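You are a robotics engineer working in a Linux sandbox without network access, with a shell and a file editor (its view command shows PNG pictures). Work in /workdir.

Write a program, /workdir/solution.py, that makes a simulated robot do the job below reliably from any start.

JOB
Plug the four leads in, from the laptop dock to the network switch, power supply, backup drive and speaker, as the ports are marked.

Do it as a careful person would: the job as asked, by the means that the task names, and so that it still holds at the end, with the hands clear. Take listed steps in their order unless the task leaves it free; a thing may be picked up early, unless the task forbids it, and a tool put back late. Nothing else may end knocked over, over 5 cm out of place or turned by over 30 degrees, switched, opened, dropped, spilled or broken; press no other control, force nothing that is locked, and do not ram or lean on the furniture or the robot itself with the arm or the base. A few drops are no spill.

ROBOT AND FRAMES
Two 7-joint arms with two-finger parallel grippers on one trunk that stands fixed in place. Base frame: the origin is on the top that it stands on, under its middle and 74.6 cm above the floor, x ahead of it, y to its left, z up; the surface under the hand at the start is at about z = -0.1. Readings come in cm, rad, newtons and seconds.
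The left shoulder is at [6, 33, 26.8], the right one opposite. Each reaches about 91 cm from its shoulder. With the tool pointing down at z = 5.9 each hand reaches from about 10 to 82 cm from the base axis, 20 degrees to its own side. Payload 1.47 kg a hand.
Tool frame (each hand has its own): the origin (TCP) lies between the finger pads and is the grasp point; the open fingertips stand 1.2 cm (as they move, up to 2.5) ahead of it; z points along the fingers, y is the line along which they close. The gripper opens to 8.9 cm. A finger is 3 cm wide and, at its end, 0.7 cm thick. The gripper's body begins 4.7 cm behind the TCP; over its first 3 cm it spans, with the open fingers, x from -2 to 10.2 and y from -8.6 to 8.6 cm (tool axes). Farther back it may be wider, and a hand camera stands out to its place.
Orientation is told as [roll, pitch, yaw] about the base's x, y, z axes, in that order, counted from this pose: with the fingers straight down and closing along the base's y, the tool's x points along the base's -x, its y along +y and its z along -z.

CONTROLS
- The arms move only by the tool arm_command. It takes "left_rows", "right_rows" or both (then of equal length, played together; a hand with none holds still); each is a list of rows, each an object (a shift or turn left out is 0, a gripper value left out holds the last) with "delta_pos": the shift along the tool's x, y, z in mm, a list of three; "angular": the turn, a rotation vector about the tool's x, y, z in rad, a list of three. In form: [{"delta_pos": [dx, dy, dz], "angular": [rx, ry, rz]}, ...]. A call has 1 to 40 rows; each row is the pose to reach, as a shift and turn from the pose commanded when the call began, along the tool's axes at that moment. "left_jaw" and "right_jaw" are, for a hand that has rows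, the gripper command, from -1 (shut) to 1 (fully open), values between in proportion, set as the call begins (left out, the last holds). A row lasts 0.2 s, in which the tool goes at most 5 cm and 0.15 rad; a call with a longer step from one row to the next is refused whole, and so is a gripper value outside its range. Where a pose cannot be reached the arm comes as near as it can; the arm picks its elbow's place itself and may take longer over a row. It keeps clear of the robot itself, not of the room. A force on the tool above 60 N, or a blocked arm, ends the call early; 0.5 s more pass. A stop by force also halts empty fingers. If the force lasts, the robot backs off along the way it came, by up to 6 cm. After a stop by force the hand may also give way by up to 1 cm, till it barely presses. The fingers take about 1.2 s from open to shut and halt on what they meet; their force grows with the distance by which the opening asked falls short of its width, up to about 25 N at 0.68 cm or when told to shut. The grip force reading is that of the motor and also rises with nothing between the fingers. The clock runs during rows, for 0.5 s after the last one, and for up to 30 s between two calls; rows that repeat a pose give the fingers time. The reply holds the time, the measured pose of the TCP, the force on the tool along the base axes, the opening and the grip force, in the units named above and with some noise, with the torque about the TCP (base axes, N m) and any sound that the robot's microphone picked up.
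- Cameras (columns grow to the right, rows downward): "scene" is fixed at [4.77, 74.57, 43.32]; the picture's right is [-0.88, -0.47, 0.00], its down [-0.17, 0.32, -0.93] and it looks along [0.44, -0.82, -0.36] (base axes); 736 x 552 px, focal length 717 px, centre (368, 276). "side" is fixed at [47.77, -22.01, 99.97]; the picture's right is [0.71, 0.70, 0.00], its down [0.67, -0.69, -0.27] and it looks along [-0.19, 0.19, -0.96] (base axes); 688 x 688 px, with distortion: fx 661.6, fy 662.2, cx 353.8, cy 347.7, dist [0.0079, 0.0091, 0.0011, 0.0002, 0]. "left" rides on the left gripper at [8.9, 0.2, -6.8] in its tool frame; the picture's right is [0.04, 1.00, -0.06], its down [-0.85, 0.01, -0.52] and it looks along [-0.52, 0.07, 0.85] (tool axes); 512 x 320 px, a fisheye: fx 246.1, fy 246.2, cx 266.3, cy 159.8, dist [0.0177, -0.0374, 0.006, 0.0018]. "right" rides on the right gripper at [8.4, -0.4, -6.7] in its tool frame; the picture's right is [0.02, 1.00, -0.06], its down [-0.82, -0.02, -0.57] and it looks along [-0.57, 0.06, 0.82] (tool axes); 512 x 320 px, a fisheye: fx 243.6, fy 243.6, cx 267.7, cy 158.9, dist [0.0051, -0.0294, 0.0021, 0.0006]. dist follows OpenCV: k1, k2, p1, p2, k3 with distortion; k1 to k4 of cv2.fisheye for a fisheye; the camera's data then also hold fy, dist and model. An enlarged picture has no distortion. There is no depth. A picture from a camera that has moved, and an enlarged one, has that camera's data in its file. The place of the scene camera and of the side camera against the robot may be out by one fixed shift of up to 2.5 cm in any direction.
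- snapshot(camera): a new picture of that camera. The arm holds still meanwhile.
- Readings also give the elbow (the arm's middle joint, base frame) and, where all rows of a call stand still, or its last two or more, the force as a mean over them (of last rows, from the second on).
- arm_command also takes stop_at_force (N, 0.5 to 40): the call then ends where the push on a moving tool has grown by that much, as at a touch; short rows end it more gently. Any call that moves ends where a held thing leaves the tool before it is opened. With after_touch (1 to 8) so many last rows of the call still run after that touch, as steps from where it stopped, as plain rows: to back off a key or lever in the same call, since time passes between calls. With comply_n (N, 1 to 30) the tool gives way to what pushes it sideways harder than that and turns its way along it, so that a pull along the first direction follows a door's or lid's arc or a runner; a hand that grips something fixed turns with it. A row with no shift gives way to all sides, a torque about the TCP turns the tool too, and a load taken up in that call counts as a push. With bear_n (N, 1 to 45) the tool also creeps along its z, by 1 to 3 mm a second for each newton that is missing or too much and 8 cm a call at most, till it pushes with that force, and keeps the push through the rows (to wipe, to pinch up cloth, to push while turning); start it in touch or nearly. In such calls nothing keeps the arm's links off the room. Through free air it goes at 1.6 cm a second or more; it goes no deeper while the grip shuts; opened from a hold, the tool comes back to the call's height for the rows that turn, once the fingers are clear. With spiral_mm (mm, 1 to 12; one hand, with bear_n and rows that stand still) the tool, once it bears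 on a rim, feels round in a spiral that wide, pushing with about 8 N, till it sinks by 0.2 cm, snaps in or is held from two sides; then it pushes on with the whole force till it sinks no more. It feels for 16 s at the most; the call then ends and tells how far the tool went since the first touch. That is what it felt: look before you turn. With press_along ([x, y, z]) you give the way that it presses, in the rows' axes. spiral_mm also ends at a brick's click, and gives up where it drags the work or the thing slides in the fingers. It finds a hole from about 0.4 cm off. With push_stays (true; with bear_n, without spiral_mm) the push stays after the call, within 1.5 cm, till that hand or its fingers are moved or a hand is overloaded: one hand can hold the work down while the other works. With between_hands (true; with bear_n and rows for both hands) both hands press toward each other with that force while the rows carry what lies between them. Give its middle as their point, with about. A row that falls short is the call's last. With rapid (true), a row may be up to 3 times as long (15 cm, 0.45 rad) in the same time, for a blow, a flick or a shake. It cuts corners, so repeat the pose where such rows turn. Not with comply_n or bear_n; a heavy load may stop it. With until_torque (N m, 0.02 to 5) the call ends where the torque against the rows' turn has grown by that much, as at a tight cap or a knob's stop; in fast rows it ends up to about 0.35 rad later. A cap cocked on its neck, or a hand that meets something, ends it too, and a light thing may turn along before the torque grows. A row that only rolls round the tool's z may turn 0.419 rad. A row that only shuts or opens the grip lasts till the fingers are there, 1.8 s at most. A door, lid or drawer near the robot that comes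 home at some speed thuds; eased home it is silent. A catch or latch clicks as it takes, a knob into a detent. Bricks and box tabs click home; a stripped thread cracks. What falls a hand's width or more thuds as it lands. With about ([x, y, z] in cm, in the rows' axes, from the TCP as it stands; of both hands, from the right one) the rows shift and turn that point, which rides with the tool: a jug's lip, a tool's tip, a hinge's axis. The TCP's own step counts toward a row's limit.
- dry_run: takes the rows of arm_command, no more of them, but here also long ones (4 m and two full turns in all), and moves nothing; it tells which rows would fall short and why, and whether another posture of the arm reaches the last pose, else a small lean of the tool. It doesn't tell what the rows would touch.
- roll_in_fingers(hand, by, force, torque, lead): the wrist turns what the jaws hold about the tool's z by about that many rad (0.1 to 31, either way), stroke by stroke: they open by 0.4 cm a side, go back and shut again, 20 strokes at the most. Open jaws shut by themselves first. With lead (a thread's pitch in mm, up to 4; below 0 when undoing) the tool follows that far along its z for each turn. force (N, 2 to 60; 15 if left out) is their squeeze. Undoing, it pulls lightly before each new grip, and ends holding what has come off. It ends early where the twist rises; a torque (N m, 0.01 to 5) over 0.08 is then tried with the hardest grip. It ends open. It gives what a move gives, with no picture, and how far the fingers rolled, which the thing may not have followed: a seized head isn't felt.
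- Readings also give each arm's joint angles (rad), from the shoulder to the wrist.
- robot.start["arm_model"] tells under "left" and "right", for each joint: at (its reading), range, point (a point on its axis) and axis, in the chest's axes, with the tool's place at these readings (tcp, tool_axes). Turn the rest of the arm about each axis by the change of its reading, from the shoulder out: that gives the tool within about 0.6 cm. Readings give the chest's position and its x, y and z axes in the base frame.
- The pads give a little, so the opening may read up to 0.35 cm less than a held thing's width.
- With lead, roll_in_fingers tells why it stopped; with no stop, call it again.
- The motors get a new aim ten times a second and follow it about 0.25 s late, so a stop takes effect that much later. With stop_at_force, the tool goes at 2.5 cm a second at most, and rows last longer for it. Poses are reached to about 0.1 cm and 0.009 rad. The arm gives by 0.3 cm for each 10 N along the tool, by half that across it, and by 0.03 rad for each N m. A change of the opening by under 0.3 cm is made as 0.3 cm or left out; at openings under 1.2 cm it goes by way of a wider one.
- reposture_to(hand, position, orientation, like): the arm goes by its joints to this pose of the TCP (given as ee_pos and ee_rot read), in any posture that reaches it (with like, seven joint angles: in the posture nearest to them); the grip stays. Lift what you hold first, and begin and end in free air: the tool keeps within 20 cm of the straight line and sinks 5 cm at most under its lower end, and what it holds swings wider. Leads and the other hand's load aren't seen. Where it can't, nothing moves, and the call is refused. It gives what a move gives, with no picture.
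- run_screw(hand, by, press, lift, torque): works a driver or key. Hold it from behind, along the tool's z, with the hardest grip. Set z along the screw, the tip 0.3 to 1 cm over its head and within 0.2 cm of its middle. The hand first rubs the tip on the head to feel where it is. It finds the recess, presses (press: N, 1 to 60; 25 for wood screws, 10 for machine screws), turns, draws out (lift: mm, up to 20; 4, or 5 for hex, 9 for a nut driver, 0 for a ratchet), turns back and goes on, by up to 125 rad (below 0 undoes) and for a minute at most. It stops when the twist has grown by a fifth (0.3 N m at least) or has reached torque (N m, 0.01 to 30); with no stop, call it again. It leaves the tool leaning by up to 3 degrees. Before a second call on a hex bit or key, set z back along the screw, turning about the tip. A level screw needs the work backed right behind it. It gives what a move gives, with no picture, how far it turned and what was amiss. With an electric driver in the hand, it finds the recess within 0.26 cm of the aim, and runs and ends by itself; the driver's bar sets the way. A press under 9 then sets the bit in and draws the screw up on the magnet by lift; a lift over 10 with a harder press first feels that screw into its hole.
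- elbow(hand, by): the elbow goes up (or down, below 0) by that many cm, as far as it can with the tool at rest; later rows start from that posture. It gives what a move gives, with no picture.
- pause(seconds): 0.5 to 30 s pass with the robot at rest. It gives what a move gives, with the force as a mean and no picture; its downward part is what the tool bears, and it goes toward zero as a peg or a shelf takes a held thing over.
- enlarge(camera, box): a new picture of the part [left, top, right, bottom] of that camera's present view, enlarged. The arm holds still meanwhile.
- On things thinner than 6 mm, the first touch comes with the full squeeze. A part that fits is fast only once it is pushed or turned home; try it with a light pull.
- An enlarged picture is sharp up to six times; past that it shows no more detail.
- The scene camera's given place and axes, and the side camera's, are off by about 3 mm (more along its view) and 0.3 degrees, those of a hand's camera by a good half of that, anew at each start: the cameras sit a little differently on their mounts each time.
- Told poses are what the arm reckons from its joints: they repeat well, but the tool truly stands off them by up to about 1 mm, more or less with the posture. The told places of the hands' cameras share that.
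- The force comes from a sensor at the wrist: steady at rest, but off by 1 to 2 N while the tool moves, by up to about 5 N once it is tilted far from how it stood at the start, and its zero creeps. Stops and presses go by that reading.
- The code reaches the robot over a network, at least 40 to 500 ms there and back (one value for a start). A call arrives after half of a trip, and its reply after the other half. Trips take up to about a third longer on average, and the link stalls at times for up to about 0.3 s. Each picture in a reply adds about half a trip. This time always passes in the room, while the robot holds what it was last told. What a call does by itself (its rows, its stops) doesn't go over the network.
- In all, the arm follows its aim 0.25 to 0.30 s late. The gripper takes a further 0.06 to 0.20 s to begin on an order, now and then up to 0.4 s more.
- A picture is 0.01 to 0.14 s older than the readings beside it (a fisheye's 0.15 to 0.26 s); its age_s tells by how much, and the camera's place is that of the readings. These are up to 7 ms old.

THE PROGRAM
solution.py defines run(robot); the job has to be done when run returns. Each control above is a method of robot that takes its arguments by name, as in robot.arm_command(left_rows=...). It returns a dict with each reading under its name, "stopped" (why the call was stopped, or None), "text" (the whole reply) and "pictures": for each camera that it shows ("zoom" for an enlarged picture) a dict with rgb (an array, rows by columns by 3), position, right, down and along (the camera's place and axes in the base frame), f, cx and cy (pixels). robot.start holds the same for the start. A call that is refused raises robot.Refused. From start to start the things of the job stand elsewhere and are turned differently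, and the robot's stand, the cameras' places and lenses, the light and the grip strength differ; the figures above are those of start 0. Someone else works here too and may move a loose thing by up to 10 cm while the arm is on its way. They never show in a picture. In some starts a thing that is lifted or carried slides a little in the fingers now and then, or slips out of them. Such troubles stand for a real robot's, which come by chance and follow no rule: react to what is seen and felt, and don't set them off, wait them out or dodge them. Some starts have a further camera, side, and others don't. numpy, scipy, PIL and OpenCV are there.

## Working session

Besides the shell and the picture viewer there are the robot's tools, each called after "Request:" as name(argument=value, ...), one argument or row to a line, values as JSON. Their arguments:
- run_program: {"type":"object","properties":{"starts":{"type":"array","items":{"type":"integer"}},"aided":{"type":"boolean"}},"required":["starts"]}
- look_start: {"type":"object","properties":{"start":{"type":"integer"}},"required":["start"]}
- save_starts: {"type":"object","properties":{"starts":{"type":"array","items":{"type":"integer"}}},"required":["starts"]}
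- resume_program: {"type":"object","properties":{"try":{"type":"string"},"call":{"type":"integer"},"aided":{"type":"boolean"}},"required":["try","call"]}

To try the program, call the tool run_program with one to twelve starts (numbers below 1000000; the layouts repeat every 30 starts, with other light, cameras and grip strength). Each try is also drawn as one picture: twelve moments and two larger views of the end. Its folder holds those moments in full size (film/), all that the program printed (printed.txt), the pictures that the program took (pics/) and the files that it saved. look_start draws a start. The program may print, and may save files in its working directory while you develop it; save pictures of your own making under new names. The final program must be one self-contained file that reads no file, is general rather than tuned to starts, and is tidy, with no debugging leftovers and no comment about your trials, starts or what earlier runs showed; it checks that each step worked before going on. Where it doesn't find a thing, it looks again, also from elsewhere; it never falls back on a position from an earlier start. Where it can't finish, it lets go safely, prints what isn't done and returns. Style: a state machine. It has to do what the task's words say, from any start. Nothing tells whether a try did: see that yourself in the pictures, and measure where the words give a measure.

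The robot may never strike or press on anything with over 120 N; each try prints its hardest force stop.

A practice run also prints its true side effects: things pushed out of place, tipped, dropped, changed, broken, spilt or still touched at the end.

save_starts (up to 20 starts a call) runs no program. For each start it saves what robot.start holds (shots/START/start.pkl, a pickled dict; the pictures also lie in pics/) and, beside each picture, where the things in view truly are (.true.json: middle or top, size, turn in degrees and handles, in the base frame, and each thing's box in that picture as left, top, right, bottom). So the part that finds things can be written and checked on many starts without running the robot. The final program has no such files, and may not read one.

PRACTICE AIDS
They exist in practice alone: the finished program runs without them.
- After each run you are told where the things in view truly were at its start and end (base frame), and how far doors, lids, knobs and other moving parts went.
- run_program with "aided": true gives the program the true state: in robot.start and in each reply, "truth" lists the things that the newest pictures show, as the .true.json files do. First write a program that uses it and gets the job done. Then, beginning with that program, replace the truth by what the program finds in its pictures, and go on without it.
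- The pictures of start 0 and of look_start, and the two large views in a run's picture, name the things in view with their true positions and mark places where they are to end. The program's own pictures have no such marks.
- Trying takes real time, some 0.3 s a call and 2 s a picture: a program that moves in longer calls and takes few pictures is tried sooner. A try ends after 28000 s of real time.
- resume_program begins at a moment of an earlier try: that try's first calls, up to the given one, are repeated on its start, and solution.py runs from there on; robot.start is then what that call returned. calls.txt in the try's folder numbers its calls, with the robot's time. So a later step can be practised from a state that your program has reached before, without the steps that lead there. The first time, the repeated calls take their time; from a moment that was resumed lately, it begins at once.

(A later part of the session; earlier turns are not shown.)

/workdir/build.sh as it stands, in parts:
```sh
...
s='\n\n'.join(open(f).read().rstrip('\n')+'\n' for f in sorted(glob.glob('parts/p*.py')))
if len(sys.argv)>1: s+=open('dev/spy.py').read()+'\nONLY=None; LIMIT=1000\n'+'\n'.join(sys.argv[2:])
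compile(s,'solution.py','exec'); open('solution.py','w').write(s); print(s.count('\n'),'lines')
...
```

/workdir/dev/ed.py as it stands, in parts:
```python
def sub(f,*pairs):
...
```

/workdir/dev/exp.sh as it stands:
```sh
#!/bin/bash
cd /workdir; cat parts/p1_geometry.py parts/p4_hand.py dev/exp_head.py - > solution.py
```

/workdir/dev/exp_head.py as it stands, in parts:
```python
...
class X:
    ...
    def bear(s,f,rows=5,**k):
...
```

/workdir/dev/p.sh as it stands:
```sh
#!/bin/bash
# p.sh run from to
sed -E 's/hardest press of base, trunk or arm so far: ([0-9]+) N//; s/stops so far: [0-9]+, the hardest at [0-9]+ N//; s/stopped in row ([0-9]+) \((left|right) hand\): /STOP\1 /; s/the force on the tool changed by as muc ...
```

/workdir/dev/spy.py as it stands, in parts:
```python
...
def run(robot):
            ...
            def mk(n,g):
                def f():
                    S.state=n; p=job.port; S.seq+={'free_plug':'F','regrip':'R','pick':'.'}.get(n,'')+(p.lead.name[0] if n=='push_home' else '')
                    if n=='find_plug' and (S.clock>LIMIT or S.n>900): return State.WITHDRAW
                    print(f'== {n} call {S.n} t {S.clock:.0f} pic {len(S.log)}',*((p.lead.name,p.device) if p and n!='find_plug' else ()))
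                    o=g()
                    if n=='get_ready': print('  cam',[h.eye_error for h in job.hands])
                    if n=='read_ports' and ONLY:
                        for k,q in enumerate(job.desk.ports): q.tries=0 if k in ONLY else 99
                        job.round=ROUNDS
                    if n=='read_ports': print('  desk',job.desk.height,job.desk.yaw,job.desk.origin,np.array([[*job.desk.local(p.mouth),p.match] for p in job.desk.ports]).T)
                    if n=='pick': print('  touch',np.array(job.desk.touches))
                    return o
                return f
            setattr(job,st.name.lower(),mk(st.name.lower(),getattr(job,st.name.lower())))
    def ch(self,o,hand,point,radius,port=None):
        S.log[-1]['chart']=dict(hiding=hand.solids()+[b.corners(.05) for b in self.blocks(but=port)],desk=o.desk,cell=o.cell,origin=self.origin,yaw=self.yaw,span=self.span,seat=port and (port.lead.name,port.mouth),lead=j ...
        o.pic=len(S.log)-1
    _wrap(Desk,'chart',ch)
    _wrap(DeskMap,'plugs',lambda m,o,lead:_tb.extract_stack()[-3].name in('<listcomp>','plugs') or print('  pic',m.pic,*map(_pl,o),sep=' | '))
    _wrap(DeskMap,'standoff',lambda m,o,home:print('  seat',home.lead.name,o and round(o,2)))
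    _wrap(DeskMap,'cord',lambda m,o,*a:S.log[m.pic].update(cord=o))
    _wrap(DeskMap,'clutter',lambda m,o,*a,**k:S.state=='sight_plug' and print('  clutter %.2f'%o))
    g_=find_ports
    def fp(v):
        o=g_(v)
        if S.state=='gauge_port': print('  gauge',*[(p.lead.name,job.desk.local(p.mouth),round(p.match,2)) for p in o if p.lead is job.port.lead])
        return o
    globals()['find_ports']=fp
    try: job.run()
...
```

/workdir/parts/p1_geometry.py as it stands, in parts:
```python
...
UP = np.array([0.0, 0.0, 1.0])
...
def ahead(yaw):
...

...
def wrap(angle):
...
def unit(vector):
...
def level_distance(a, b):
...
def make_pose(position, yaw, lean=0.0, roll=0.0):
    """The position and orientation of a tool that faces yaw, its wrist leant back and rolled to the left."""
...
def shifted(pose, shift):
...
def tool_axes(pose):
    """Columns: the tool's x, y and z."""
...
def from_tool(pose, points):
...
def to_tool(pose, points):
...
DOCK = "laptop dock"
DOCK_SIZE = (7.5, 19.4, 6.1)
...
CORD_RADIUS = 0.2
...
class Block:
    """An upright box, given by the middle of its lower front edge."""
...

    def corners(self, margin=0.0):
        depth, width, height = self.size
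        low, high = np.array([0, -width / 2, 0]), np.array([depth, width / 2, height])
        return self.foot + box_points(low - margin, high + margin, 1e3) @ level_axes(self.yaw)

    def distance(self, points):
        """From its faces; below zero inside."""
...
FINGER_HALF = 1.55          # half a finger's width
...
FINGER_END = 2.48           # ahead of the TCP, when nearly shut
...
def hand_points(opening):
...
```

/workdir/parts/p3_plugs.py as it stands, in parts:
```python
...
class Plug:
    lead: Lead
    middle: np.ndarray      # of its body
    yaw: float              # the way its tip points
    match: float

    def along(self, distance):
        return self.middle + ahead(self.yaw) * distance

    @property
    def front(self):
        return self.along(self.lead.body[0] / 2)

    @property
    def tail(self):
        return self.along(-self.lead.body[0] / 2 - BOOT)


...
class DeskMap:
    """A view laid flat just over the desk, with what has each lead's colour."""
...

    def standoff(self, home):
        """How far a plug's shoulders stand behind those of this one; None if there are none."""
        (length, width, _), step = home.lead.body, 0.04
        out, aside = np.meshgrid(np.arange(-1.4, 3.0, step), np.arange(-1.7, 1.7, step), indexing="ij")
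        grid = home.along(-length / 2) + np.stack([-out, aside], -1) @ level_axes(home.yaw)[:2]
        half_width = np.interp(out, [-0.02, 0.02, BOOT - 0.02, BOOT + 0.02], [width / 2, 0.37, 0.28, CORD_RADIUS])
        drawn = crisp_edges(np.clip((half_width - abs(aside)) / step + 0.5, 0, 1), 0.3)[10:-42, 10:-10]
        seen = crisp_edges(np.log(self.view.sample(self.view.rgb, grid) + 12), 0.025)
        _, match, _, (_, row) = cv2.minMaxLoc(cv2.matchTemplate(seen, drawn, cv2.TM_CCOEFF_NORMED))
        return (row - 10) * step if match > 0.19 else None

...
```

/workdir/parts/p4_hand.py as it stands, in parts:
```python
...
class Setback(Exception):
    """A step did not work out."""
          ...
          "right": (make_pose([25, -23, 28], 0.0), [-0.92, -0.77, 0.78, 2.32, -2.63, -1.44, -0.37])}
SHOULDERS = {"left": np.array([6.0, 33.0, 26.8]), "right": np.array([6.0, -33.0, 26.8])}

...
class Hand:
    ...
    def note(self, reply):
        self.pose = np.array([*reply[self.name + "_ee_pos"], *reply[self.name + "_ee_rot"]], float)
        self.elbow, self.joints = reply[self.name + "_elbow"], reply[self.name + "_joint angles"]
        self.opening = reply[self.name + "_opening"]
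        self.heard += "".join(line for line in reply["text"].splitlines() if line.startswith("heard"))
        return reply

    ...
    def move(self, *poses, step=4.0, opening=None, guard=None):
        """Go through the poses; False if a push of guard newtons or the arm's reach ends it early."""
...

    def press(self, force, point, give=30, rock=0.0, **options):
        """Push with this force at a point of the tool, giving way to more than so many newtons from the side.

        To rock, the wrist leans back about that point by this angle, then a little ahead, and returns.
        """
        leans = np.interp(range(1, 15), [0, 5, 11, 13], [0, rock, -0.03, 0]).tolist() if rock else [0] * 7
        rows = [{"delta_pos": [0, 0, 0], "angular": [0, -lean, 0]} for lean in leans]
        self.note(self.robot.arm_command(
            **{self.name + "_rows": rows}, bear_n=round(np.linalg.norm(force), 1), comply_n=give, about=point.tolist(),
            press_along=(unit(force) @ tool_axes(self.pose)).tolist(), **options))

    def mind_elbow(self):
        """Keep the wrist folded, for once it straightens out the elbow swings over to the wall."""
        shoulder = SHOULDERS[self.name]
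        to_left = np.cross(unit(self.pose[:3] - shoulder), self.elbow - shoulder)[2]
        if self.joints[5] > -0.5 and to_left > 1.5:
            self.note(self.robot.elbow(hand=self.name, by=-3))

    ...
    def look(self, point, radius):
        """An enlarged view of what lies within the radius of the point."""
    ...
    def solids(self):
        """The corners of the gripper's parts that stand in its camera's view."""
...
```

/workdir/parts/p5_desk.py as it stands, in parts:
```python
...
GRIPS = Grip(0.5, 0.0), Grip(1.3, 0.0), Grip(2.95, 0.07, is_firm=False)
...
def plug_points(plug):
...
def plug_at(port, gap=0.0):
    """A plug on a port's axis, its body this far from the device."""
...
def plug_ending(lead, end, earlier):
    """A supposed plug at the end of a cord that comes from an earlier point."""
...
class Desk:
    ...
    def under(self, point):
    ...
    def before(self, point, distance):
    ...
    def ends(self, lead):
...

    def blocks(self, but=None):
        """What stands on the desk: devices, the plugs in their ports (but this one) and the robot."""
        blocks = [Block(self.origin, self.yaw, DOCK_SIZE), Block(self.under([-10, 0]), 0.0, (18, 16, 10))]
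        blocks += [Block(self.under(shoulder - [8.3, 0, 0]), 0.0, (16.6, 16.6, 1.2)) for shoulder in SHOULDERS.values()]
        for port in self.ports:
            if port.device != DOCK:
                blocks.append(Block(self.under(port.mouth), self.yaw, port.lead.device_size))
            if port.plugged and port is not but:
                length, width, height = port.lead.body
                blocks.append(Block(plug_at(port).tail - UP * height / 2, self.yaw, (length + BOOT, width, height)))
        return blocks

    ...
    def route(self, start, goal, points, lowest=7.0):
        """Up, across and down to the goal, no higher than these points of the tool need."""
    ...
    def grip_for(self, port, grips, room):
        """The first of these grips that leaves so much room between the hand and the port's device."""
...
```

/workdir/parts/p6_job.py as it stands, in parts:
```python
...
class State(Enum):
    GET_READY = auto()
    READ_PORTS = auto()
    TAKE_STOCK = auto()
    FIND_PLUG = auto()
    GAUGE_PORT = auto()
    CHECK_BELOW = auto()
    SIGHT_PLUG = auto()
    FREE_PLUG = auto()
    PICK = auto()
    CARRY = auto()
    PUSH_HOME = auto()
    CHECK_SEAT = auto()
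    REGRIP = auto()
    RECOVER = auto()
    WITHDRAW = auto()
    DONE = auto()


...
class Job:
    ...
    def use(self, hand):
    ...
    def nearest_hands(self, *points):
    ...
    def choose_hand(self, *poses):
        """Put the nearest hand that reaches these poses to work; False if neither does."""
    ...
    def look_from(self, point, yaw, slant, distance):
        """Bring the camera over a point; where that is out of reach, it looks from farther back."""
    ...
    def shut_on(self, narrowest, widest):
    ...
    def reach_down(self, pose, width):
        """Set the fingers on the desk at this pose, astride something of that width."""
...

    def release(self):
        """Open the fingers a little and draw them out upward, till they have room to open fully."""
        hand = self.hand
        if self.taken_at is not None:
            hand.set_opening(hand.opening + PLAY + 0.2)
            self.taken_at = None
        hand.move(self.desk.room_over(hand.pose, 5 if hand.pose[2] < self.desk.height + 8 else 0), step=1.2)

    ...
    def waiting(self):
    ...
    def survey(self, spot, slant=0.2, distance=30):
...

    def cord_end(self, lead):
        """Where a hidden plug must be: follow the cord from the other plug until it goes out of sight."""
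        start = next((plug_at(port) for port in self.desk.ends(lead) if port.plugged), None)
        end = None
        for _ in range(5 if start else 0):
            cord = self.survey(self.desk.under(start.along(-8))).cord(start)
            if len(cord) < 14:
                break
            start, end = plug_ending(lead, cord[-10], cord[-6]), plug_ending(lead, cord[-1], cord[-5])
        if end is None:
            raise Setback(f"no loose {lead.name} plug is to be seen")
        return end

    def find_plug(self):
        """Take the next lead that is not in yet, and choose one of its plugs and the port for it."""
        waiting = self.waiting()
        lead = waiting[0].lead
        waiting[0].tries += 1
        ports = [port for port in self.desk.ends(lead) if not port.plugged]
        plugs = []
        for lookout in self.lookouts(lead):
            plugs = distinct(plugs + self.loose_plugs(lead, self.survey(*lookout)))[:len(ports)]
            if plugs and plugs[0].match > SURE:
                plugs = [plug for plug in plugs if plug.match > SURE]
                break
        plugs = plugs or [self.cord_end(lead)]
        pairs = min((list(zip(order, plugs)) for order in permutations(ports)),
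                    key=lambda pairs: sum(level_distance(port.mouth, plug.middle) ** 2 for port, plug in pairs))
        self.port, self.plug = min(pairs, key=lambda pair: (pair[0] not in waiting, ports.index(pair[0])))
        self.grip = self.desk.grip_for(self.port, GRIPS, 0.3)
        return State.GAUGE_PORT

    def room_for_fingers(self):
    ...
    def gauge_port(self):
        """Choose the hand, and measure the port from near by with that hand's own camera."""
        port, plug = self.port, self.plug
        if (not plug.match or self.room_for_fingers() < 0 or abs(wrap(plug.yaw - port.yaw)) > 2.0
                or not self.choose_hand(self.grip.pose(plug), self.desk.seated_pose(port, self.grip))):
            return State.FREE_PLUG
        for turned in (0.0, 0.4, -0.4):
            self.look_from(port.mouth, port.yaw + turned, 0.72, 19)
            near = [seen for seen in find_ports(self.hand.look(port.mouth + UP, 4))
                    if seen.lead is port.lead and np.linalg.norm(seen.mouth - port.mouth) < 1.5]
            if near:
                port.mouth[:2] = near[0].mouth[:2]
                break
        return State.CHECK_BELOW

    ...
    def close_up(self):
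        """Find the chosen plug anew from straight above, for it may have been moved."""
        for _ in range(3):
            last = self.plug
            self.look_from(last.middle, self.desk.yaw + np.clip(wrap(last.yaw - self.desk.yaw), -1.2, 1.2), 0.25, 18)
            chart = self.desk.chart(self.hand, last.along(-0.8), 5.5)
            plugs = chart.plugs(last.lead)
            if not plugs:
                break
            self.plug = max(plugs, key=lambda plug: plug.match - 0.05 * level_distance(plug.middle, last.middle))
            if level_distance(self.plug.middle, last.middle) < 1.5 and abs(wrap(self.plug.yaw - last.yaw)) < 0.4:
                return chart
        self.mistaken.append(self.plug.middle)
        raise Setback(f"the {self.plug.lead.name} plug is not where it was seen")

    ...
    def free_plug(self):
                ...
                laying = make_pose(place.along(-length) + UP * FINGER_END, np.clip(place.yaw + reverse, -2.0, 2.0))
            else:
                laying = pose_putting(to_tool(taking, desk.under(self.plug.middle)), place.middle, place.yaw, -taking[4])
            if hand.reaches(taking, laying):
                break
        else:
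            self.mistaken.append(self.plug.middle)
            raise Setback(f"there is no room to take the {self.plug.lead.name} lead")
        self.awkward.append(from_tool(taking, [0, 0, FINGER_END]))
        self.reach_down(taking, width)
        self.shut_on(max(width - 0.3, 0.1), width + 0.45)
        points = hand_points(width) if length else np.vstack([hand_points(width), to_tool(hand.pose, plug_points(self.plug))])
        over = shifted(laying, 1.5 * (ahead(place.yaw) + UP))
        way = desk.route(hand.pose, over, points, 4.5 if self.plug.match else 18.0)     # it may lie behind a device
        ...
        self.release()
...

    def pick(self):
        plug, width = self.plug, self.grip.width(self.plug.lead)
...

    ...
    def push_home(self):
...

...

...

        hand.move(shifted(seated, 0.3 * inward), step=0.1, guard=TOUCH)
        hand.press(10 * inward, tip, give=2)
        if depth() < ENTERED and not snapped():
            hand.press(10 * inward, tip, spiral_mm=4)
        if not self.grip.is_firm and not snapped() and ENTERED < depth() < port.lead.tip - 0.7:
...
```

Request:
run_program(
  starts=[112,93,94,98,101,104],
)

```text
start 112: the program ran to its end; ended at 1410 s after 849 calls; force stops 0; side effects: none; picture: runs/028_start112/film.png
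truly, at the start (base frame, cm): network lead middle [45.2, 6.7, 2.5]; network plug middle [60.3, -3.9, 0.5], turned -63.0 degrees; network plug middle [46.6, 24.4, 0.5], turned -65.0 degrees; power lead middle [36.7, 10.9, 0.4]; power plug middle [46.4, 4.0, 0.4], turned -119.0 degrees; power plug middle [40.7, 13.5, 0.5], turned -122.0 degrees; drive lead middle [31.8, -10.6, 0.1]; drive plug middle [39.7, -12.3, 0.3], turned -154.0 degrees; drive plug middle [32.3, -21.2, 0.3], turned -148.0 degrees; sound lead middle [31.0, -13.4, 0.1]; sound plug middle [43.0, -1.3, 0.4], turned -146.0 degrees; sound plug middle [41.5, -27.1, 0.4], turned -69.0 degrees
truly, at the end (base frame, cm): network lead middle [46.7, 12.6, 2.8]; network plug middle [60.1, 1.8, 0.5], turned -63.0 degrees; network plug middle [47.5, 32.8, 2.8], turned -87.0 degrees; power lead middle [42.2, 11.6, 3.4]; power plug middle [47.4, 18.4, 2.8], turned 91.0 degrees; power plug middle [47.6, 6.0, 2.8], turned 91.0 degrees; drive lead middle [40.4, -13.5, 1.8]; drive plug middle [47.7, -7.2, 2.8], turned -89.0 degrees; drive plug middle [47.9, -19.6, 2.8], turned -89.0 degrees; sound lead middle [35.5, -18.9, 0.8]; sound plug middle [48.0, -2.8, 2.8], turned -89.0 degrees; sound plug middle [48.4, -34.1, 2.8], turned -90.0 degrees
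F.nFFFFFFF.pF.p.d.d.s.sRs
free_plug: the fingers came down on something x3; free_plug: the network lead caught on the way x2; find_plug: no loose network plug is to be seen x9; Not done: the network lead is not plugged into the laptop dock.; END t 1410 cpu 120; WANT 47.5,1.9 47.4,32.8 47.3,5.9 47.4,18.3 47.6,-7.2 47.8,-19.6 47.8,-2.8 48.3,-34.1 z2.9 x1

start 93: the program ran to its end; ended at 621 s after 334 calls; force stops 0; side effects: none; picture: runs/028_start93/film.png
truly, at the start (base frame, cm): network lead middle [24.6, 16.5, -0.2]; network plug middle [39.1, 3.6, 0.2], turned -59.0 degrees; network plug middle [33.3, 29.1, 0.2], turned -119.0 degrees; power lead middle [27.6, 7.4, 0.0]; power plug middle [36.9, -1.1, 0.2], turned -114.0 degrees; power plug middle [31.0, 13.6, 0.2], turned -83.0 degrees; drive lead middle [32.8, -20.9, -0.2]; drive plug middle [33.6, -13.2, 0.1], turned -80.0 degrees; drive plug middle [44.2, -26.6, 0.1], turned -111.0 degrees; sound lead middle [32.3, -30.2, -0.2]; sound plug middle [26.5, -8.4, 0.2], turned -36.0 degrees; sound plug middle [48.7, -31.6, 0.2], turned 4.0 degrees
truly, at the end (base frame, cm): network lead middle [28.7, 16.4, 0.5]; network plug middle [43.9, 2.5, 2.6], turned -80.0 degrees; network plug middle [38.7, 33.3, 2.6], turned -80.0 degrees; power lead middle [34.9, 12.7, 1.8]; power plug middle [42.9, 6.8, 2.6], turned -80.0 degrees; power plug middle [40.8, 19.0, 2.6], turned -80.0 degrees; drive lead middle [39.3, -14.0, 1.4]; drive plug middle [45.1, -6.2, 2.6], turned -81.0 degrees; drive plug middle [47.2, -18.5, 2.6], turned -80.0 degrees; sound lead middle [34.9, -19.4, 0.5]; sound plug middle [44.7, -1.9, 2.6], turned -80.0 degrees; sound plug middle [50.0, -32.7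, 2.5], turned -80.0 degrees
.n.n.p.p.d.d.sF.sRs.sRs
push_home: the sound plug did not go home; END t 621 cpu 42; WANT 43.7,2.5 38.4,33.3 42.7,6.7 40.7,18.9 45.0,-6.3 47.2,-18.5 44.6,-1.9 49.9,-32.7 z2.7 x1

start 94: the program ran to its end; ended at 653 s after 353 calls; force stops 0; side effects: none; picture: runs/028_start94/film.png
truly, at the start (base frame, cm): network lead middle [27.7, 16.9, -0.4]; network plug middle [42.3, 5.0, 0.0], turned -66.0 degrees; network plug middle [34.9, 35.4, 0.0], turned -106.0 degrees; power lead middle [32.2, 23.1, -0.3]; power plug middle [33.3, 12.1, 0.0], turned -152.0 degrees; power plug middle [40.4, 23.2, 0.0], turned -154.0 degrees; drive lead middle [36.8, -13.3, -0.4]; drive plug middle [41.9, -10.2, -0.1], turned -168.0 degrees; drive plug middle [41.0, -24.9, -0.1], turned -136.0 degrees; sound lead middle [17.1, -10.0, -0.3]; sound plug middle [31.2, 5.3, 0.0], turned -106.0 degrees; sound plug middle [27.3, -26.1, 0.0], turned -107.0 degrees
truly, at the end (base frame, cm): network lead middle [34.0, 16.8, 0.3]; network plug middle [45.3, 2.8, 2.4], turned -93.0 degrees; network plug middle [47.0, 34.0, 2.4], turned -93.0 degrees; power lead middle [38.2, 13.2, 1.1]; power plug middle [45.2, 7.2, 2.4], turned -93.0 degrees; power plug middle [45.9, 19.6, 2.4], turned -93.0 degrees; drive lead middle [36.8, -12.0, 1.2]; drive plug middle [44.4, -5.9, 2.4], turned -94.0 degrees; drive plug middle [43.7, -18.4, 2.4], turned -93.0 degrees; sound lead middle [31.8, -17.2, 0.3]; sound plug middle [45.0, -1.6, 2.4], turned -93.0 degrees; sound plug middle [43.3, -32.9, 2.4], turned -93.0 degrees
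.n.n.p.pF.d.d.sRsFF.s
END t 653 cpu 45; WANT 44.9,2.8 46.7,34.1 45.0,7.2 45.7,19.6 44.3,-6.0 43.6,-18.4 44.9,-1.6 43.2,-32.9 z2.5 x1

start 98: the program ran to its end; ended at 635 s after 309 calls; force stops 0; side effects: none; picture: runs/028_start98/film.png
truly, at the start (base frame, cm): network lead middle [21.3, 22.7, -0.5]; network plug middle [29.8, 3.0, 0.0], turned -109.0 degrees; network plug middle [35.8, 32.3, 0.0], turned -105.0 degrees; power lead middle [26.7, 10.0, -0.4]; power plug middle [32.4, 11.7, -0.1], turned -8.0 degrees; power plug middle [30.6, 19.3, -0.1], turned -48.0 degrees; drive lead middle [27.4, -12.7, -0.5]; drive plug middle [36.2, -7.7, -0.2], turned -93.0 degrees; drive plug middle [33.6, -18.8, -0.2], turned -90.0 degrees; sound lead middle [23.0, -18.4, -0.5]; sound plug middle [34.6, -1.2, -0.1], turned -69.0 degrees; sound plug middle [37.5, -32.6, -0.1], turned -87.0 degrees
truly, at the end (base frame, cm): network lead middle [32.0, 20.2, 0.3]; network plug middle [43.6, 3.6, 2.3], turned -93.0 degrees; network plug middle [45.3, 34.9, 2.3], turned -93.0 degrees; power lead middle [36.6, 14.8, 0.8]; power plug middle [43.5, 8.0, 2.3], turned -93.0 degrees; power plug middle [44.2, 20.4, 2.3], turned -93.0 degrees; drive lead middle [35.1, -10.9, 1.2]; drive plug middle [42.8, -5.1, 2.3], turned -93.0 degrees; drive plug middle [42.1, -17.5, 2.2], turned -93.0 degrees; sound lead middle [29.8, -15.7, 0.3]; sound plug middle [43.4, -0.8, 2.3], turned -93.0 degrees; sound plug middle [41.7, -32.0, 2.3], turned -93.0 degrees
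.F.n.n.p.p.d.d.s.sRs
pick: the fingers came down on something; END t 635 cpu 47; WANT 43.4,3.6 45.1,34.9 43.4,8.0 44.1,20.4 42.6,-5.2 42.0,-17.6 43.3,-0.8 41.5,-32.1 z2.4 x1

start 101: the program ran to its end; ended at 512 s after 254 calls; force stops 0; side effects: none; picture: runs/028_start101/film.png
truly, at the start (base frame, cm): network lead middle [25.4, 24.4, -0.5]; network plug middle [32.6, 3.4, -0.1], turned -139.0 degrees; network plug middle [36.7, 32.2, -0.1], turned -158.0 degrees; power lead middle [29.0, 15.5, -0.5]; power plug middle [33.9, 10.8, -0.2], turned -83.0 degrees; power plug middle [36.3, 13.5, -0.2], turned -151.0 degrees; drive lead middle [28.2, -11.4, -0.5]; drive plug middle [37.9, -7.8, -0.3], turned -91.0 degrees; drive plug middle [33.6, -17.0, -0.3], turned -90.0 degrees; sound lead middle [19.1, -17.9, -0.5]; sound plug middle [33.7, -5.6, -0.2], turned -92.0 degrees; sound plug middle [29.6, -37.8, -0.2], turned -125.0 degrees
truly, at the end (base frame, cm): network lead middle [35.8, 15.5, 0.2]; network plug middle [44.8, -0.3, 2.2], turned -100.0 degrees; network plug middle [50.4, 30.5, 2.2], turned -100.0 degrees; power lead middle [39.2, 11.6, 1.0]; power plug middle [45.3, 4.1, 2.2], turned -101.0 degrees; power plug middle [47.5, 16.3, 2.2], turned -100.0 degrees; drive lead middle [34.4, -13.6, 1.2]; drive plug middle [42.9, -8.9, 2.2], turned -100.0 degrees; drive plug middle [40.5, -21.1, 2.2], turned -100.0 degrees; sound lead middle [28.8, -16.9, 0.2]; sound plug middle [44.0, -4.6, 2.2], turned -100.0 degrees; sound plug middle [38.3, -35.4, 2.2], turned -101.0 degrees
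.n.n.p.p.d.d.s.s
END t 512 cpu 35; WANT 44.7,-0.3 50.2,30.6 45.1,4.2 47.4,16.3 42.8,-8.9 40.6,-21.1 44.0,-4.7 38.3,-35.4 z2.3 x1

start 104: the program ran to its end; ended at 544 s after 257 calls; force stops 0; side effects: none; picture: runs/028_start104/film.png
truly, at the start (base frame, cm): network lead middle [26.7, 14.8, -0.3]; network plug middle [42.5, 1.0, 0.1], turned -79.0 degrees; network plug middle [35.0, 32.3, 0.1], turned -38.0 degrees; power lead middle [35.7, 13.8, -0.3]; power plug middle [42.8, 6.9, 0.1], turned -123.0 degrees; power plug middle [42.6, 22.2, 0.1], turned -57.0 degrees; drive lead middle [25.2, -3.2, -0.3]; drive plug middle [30.7, -4.0, 0.0], turned -173.0 degrees; drive plug middle [28.5, -13.3, 0.0], turned -133.0 degrees; sound lead middle [17.7, -10.1, -0.2]; sound plug middle [36.2, -1.2, 0.1], turned -95.0 degrees; sound plug middle [24.0, -24.0, 0.1], turned -120.0 degrees
truly, at the end (base frame, cm): network lead middle [35.2, 21.2, 0.4]; network plug middle [45.4, 3.1, 2.5], turned -95.0 degrees; network plug middle [47.9, 34.3, 2.5], turned -94.0 degrees; power lead middle [38.7, 13.7, 1.0]; power plug middle [45.5, 7.5, 2.4], turned -95.0 degrees; power plug middle [46.5, 19.9, 2.5], turned -94.0 degrees; drive lead middle [36.7, -11.2, 1.2]; drive plug middle [44.4, -5.7, 2.4], turned -94.0 degrees; drive plug middle [43.5, -18.0, 2.5], turned -94.0 degrees; sound lead middle [32.0, -16.3, 0.4]; sound plug middle [45.1, -1.3, 2.5], turned -94.0 degrees; sound plug middle [42.6, -32.5, 2.4], turned -96.0 degrees
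.p.p.n.n.d.d.s.s
END t 544 cpu 40; WANT 45.2,3.0 47.7,34.2 45.3,7.4 46.3,19.8 44.4,-5.6 43.5,-18.0 45.1,-1.2 42.7,-32.5 z2.6 x1
```

```bash
cd /workdir && f(){ sed -E 's/ E-?[0-9]+ J[-0-9.,]+//; s/\[ ?-?0\. +-?0\. /[/' | cut -c1-120; }; dev/p.sh 028_112 | awk '/== free_plug.*network/{c=1} /== take_stock/{c=0} c' | grep -E "^== free|g8|g6|^free" | f; dev/p.sh 028_93 | grep -B32 "did not go home" | grep -v -E "8\.8|2\.[12][0-9]? " | f; python dev/holds.py 028_112 1,2,3,4,5,6,7
```

```text
== free_plug call 43 t 57 pic 27 network network switch
 54 l [37.98 32.49 2.63] [-0. -0.01 0.02] [-0.1 0.3 -0.3] 1.48 g8 
== free_plug call 115 t 184 pic 50 network laptop dock
free_plug: the fingers came down on something
== free_plug call 156 t 250 pic 66 network laptop dock
free_plug: the fingers came down on something
== free_plug call 197 t 316 pic 82 network laptop dock
free_plug: the fingers came down on something
== free_plug call 238 t 383 pic 98 network laptop dock
 249 l [42.3 17.66 14.87] [ 0.01 0.01 -0.95] [ 0.4 4.7 -2.8] 0.33 g8 STOP27 touch
free_plug: the network lead caught on the way
 250 l [42.01 16.86 2.68] [-0.01 -0. -0.96] [-0.5 0.2 0.9] 0.33 g6 
== free_plug call 284 t 465 pic 114 network laptop dock
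 295 l [44.01 13.85 15.25] [ 0. 0.01 -1.11] [-0.4 3.1 -1.9] 0.28 g8 STOP28 touch
free_plug: the network lead caught on the way
 296 l [43.99 13.2 2.66] [-1.11] [-0.2 0.3 0. ] 0.28 g6 
 245 r [ 39.08 -34.68 2.28] [-0. -0.07 0.61] [0.1 0.3 0. ] 2.03
 246 r [ 39.09 -34.68 2.27] [-0. -0.07 0.61] [0. 0.2 0.1] 0.73
 touch [-0.39 -0.37 -0.34 -0.36 -0.33 -0.34 -0.31 -0.32 -0.33]
== carry call 246 t 441 pic 71 sound speaker
== push_home call 248 t 448 pic 71 sound speaker
 249 r [-1.17 0.03 -0.04] [ 0. -0.07 0.17] [ 0.08 -0.12 -0.1 ] 0.73 g3.5 STOP13 touch
 250 r [-0.49 0.01 -0.1 ] [ 0.01 -0.06 0.17] [-9.1 0.77 1.1 ] 0.73 b10.0
 251 r [-0.48 0.01 -0.1 ] [ 0.01 -0.06 0.17] [-0.31 0.56 0.1 ] 0.73 g3.5 STOP3 touch
 252 r [-0.49 0.02 -0.12] [ 0. -0.06 0.17] [ 0.02 0.1 -0.2 ] 1.89
 253 r [-0.49 0.02 4.91] [ 0. -0.07 0.17] [-0.01 0.51 -0.3 ] 1.89
== check_seat call 253 t 458 pic 71 sound speaker
 seat sound 0.64
== regrip call 255 t 461 pic 72 sound speaker
 260 r [ 45.48 -33.49 3.82] [ 0. -0.24 0.17] [0.2 0.9 0.4] 0.63
== push_home call 260 t 470 pic 72 sound speaker
 261 r [-0.75 -0.01 -0.01] [-0. -0.24 0.17] [-0.26 0.86 0.2 ] 0.63 g3.5 STOP3 touch
 262 r [-0.71 -0.02 -0.07] [ 0. -0.23 0.17] [-8.69 0.8 1.7 ] 0.63 b10.0
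 263 r [-0.72 -0.01 -0.17] [ 0.01 -0.23 0.16] [-16.98 0.41 2. ] 0.63 b18.0
 264 r [-0.71 -0. -0.16] [ 0.01 -0.22 0.16] [-25.02 0.29 5.1 ] 0.63 b26.0
 265 r [-0.64 -0.03 -0.12] [ 0. -0.23 0.17] [-17.57 0.52 2.7 ] 0.63 b18.0 ROCK
 266 r [-0.6 -0.03 -0.1 ] [ 0.01 -0.21 0.16] [-33.83 0.4 8.5 ] 0.63 b34.0
 267 r [-0.53 -0.04 -0.15] [ 0.01 -0.22 0.16] [-27.51 -0.6 6.3 ] 0.63 b26.0 ROCK
 269 r [-0.09 -0.02 -0.24] [ 0. -0.21 0.16] [-34.19 1.27 8.2 ] 0.73 b34.0 ROCK
 270 r [-0.12 -0.01 -0.19] [ 0. -0.21 0.16] [-1.38 0.85 2.4 ] 0.73 g3.5 STOP4 touch
 271 r [-2.36 0.01 0.01] [-0. -0.25 0.17] [ 0.32 0.66 -0.1 ] 0.73 g35
push_home: the sound plug did not go home
```

View /workdir/out/show.png

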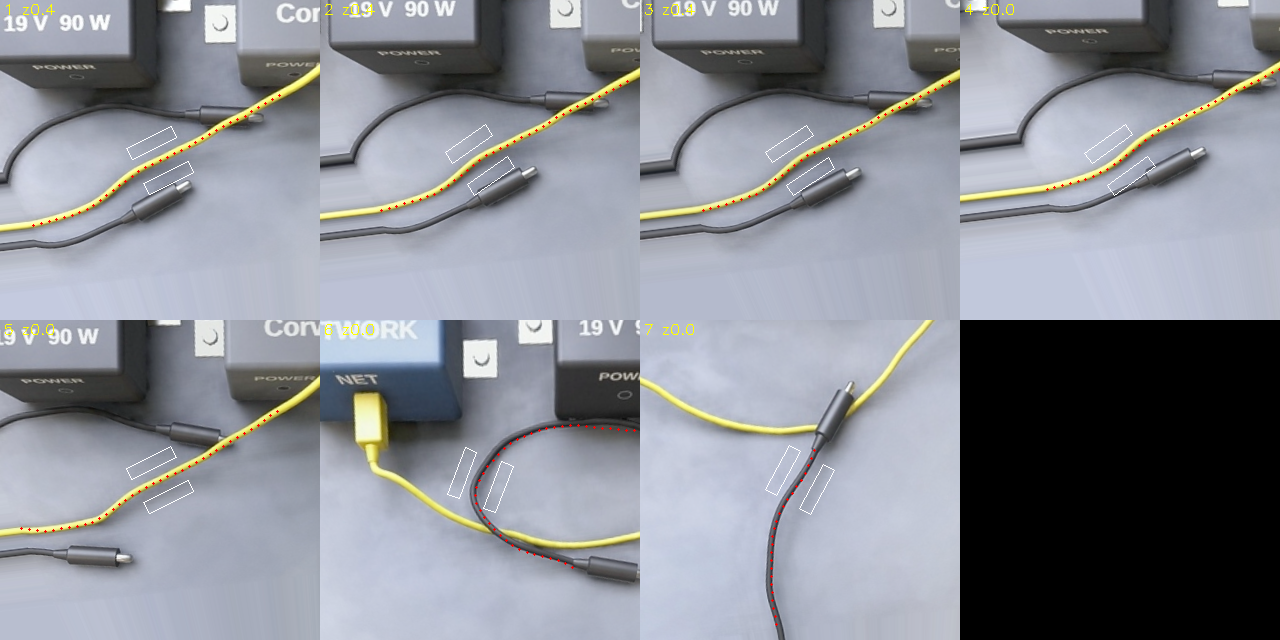

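```bash
cd /workdir && python - <<'E'
import sys; sys.path.insert(0,'dev')
from ed import sub
sub('parts/p4_hand.py',
("""        self.opening = reply[self.name + "_opening"]
""","""        self.opening, self.force = reply[self.name + "_opening"], np.array(reply[self.name + "_wrist_force"])
"""),
(("    def press(self","    def mind_elbow"),'''    def bear(self, force, point, rows, **options):
        self.note(self.robot.arm_command(
            **{self.name + "_rows": rows}, bear_n=round(np.linalg.norm(force), 1), about=point.tolist(),
            press_along=(unit(force) @ tool_axes(self.pose)).tolist(), **options))

    def feel(self, force, point, **options):
        """Push with this force at a point of the tool, and let that point find its own way."""
        self.bear(force, point, [{"delta_pos": [0, 0, 0]}] * 7, **options)

    def press(self, force, point, rock=0.0):
        """Push firmly at a point of the tool, taking out the sideways strain of the last push.

        To rock, the wrist leans back about that point by this angle, then a little ahead, and returns.
        """
        sideways = self.force - unit(force) * (self.force @ unit(force))
        relief = (10 * ARM_GIVE * sideways @ tool_axes(self.pose)).tolist()
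        leans = np.interp(range(1, 15), [0, 5, 11, 13], [0, rock, -0.03, 0]).tolist() if rock else [0] * 7
        self.bear(force, point, [{"delta_pos": relief, "angular": [0, -lean, 0]} for lean in leans], comply_n=30)

'''),
("SHOULDERS = {","ARM_GIVE = 0.015        # for each newton\nSHOULDERS = {"))
sub('parts/p5_desk.py',
(("    def blocks(self","            if port.plugged and port is not but"),'''    def devices(self):
        return [Block(self.origin, self.yaw, DOCK_SIZE)] + [
            Block(self.under(port.mouth), self.yaw, port.lead.device_size) for port in self.ports if port.device != DOCK]

    def blocks(self, but=None):
        """What stands on the desk: devices, the robot and the plugs in their ports (but this one)."""
        blocks = self.devices() + [Block(self.under([-10, 0]), 0.0, (18, 16, 10))]
        blocks += [Block(self.under(shoulder - [8.3, 0, 0]), 0.0, (16.6, 16.6, 1.2)) for shoulder in SHOULDERS.values()]
        for port in self.ports:
'''))
sub('parts/p3_plugs.py',
("    def standoff(self",'''    def cord_across(self, lead):
        """The middle of the longest piece of cord in view, and its direction; None if there is none."""
        pieces, count = ndimage.label(self.mask[lead])
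        points = max((self.origin + np.argwhere(pieces == k + 1) * self.cell for k in range(count)), key=len, default=[])
        if len(points) * self.cell ** 2 < 1.5:
            return None
        middle = points[level_distance(points, points.mean(0)).argmin()]
        near = points[level_distance(points, middle) < 2 * FINGER_HALF]
        x, y = np.linalg.svd(near - near.mean(0), full_matrices=False)[2][0]
        return np.append(near.mean(0), self.desk), np.arctan2(y * np.sign(x), abs(x))

    def standoff(self'''))
sub('parts/p1_geometry.py',
("    def corners(self, margin=0.0):",'''    @property
    def top(self):
        return self.foot + ahead(self.yaw) * self.size[0] / 2 + UP * self.size[2]

    def is_under(self, points):
        return self.distance(points - UP) < 0

    def corners(self, margin=0.0):'''))
sub('parts/p6_job.py',
("    GAUGE_PORT = auto()\n","    FETCH_PLUG = auto()\n    FOLLOW_CORD = auto()\n    GAUGE_PORT = auto()\n"),
(("    def cord_end(self","    def find_plug"),""),
("""        plugs = plugs or [self.cord_end(lead)]
""","""        if not plugs:
            self.take_up(waiting[0])
            return State.FOLLOW_CORD if lead.is_black else State.FETCH_PLUG
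"""),
("""        self.port, self.plug = min(pairs, key=lambda pair: (pair[0] not in waiting, ports.index(pair[0])))
        self.grip = self.desk.grip_for(self.port, GRIPS, 0.3)
        return State.GAUGE_PORT
""",'''        self.take_up(*min(pairs, key=lambda pair: (pair[0] not in waiting, ports.index(pair[0]))))
        return State.GAUGE_PORT

    def take_up(self, port, plug=None):
        self.port, self.plug, self.grip = port, plug, self.desk.grip_for(port, GRIPS, 0.3)

    def fetch_plug(self):
        """If the lead's cord lies over a device, lift the plug out from behind it by that cord."""
        desk, lead = self.desk, self.port.lead
        for device in sorted(desk.devices(), key=lambda device: device.distance(self.port.mouth))[:3]:
            hand = self.use(self.nearest_hands(device.top)[0])
            self.look_from(device.top, desk.yaw, 0.2, 28)
            chart = DeskMap(hand.look(device.top, 12), device.top[2], hand.solids(), device.is_under, 0.1)
            if cord := chart.cord_across(lead):
                break
        else:
            return State.FOLLOW_CORD
        spot, yaw = cord
        between_ports = np.mean([port.mouth for port in desk.ends(lead)], 0)
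        taking, laying = (make_pose(place + UP * FINGER_END, yaw) for place in (spot, desk.before(between_ports, 17)))
        if not self.choose_hand(taking, laying):
            raise Setback(f"the {lead.name} lead is out of reach")
        self.pinch(taking, 2 * CORD_RADIUS)
        lifted = shifted(taking, 10 * UP + 5 * unit((laying - taking)[:3] * [1, 1, 0]))
        self.lay_down(lifted, *desk.route(lifted, shifted(laying, 0.3 * UP), hand_points(1.0), device.size[2] + 9))
        return State.TAKE_STOCK

    def follow_cord(self):
        """A hidden plug must be where the cord from the other plug goes out of sight."""
        lead = self.port.lead
        start = next((plug_at(port) for port in self.desk.ends(lead) if port.plugged), None)
        for _ in range(5 if start else 0):
            cord = self.survey(self.desk.under(start.along(-8))).cord(start)
            if len(cord) < 14:
                break
            start, self.plug = plug_ending(lead, cord[-10], cord[-6]), plug_ending(lead, cord[-1], cord[-5])
        if self.plug is None:
            raise Setback(f"no loose {lead.name} plug is to be seen")
        return State.FREE_PLUG
'''),
("if (not plug.match or self.room_for_fingers() < 0 or abs(wrap(plug.yaw - port.yaw)) > 2.0","if (self.room_for_fingers() < 0 or abs(wrap(plug.yaw - port.yaw)) > 2.0"),
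(("        self.awkward.append(from_tool(taking, [0, 0, FINGER_END]))","    def pick"),'''        self.pinch(taking, width)
        points = hand_points(width) if length else np.vstack([hand_points(width), to_tool(hand.pose, plug_points(self.plug))])
        over = shifted(laying, 1.5 * (ahead(place.yaw) + UP))
        self.lay_down(*desk.route(hand.pose, over, points, lowest=4.5), shifted(laying, 0.3 * UP))
        return State.TAKE_STOCK

'''),
("    def release(self):",'''    def pinch(self, pose, width):
        self.awkward.append(from_tool(pose, [0, 0, FINGER_END]))
        self.reach_down(pose, width)
        self.shut_on(max(width - 0.3, 0.1), width + 0.45)

    def lay_down(self, *way):
        if not self.hand.move(*way, step=0.5, guard=8):
            raise Setback(f"the {self.port.lead.name} lead caught on the way")
        self.release()
        self.awkward.clear()

    def release(self):'''),
("hand.press(10 * inward, tip, give=2)","hand.feel(10 * inward, tip, comply_n=2)"),
("hand.press(10 * inward, tip, spiral_mm=4)","hand.feel(10 * inward, tip, comply_n=30, spiral_mm=4)"))
sub('dev/spy.py',("{'free_plug':'F',","{'free_plug':'F','fetch_plug':'T','follow_cord':'C',"))
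E
sed -i 's/S.log\[m.pic\].update(cord=o))/S.log[m.pic].update(cord=o))/' dev/spy.py; ./build.sh dev LIMIT=1200
```

```text
1500 lines
```

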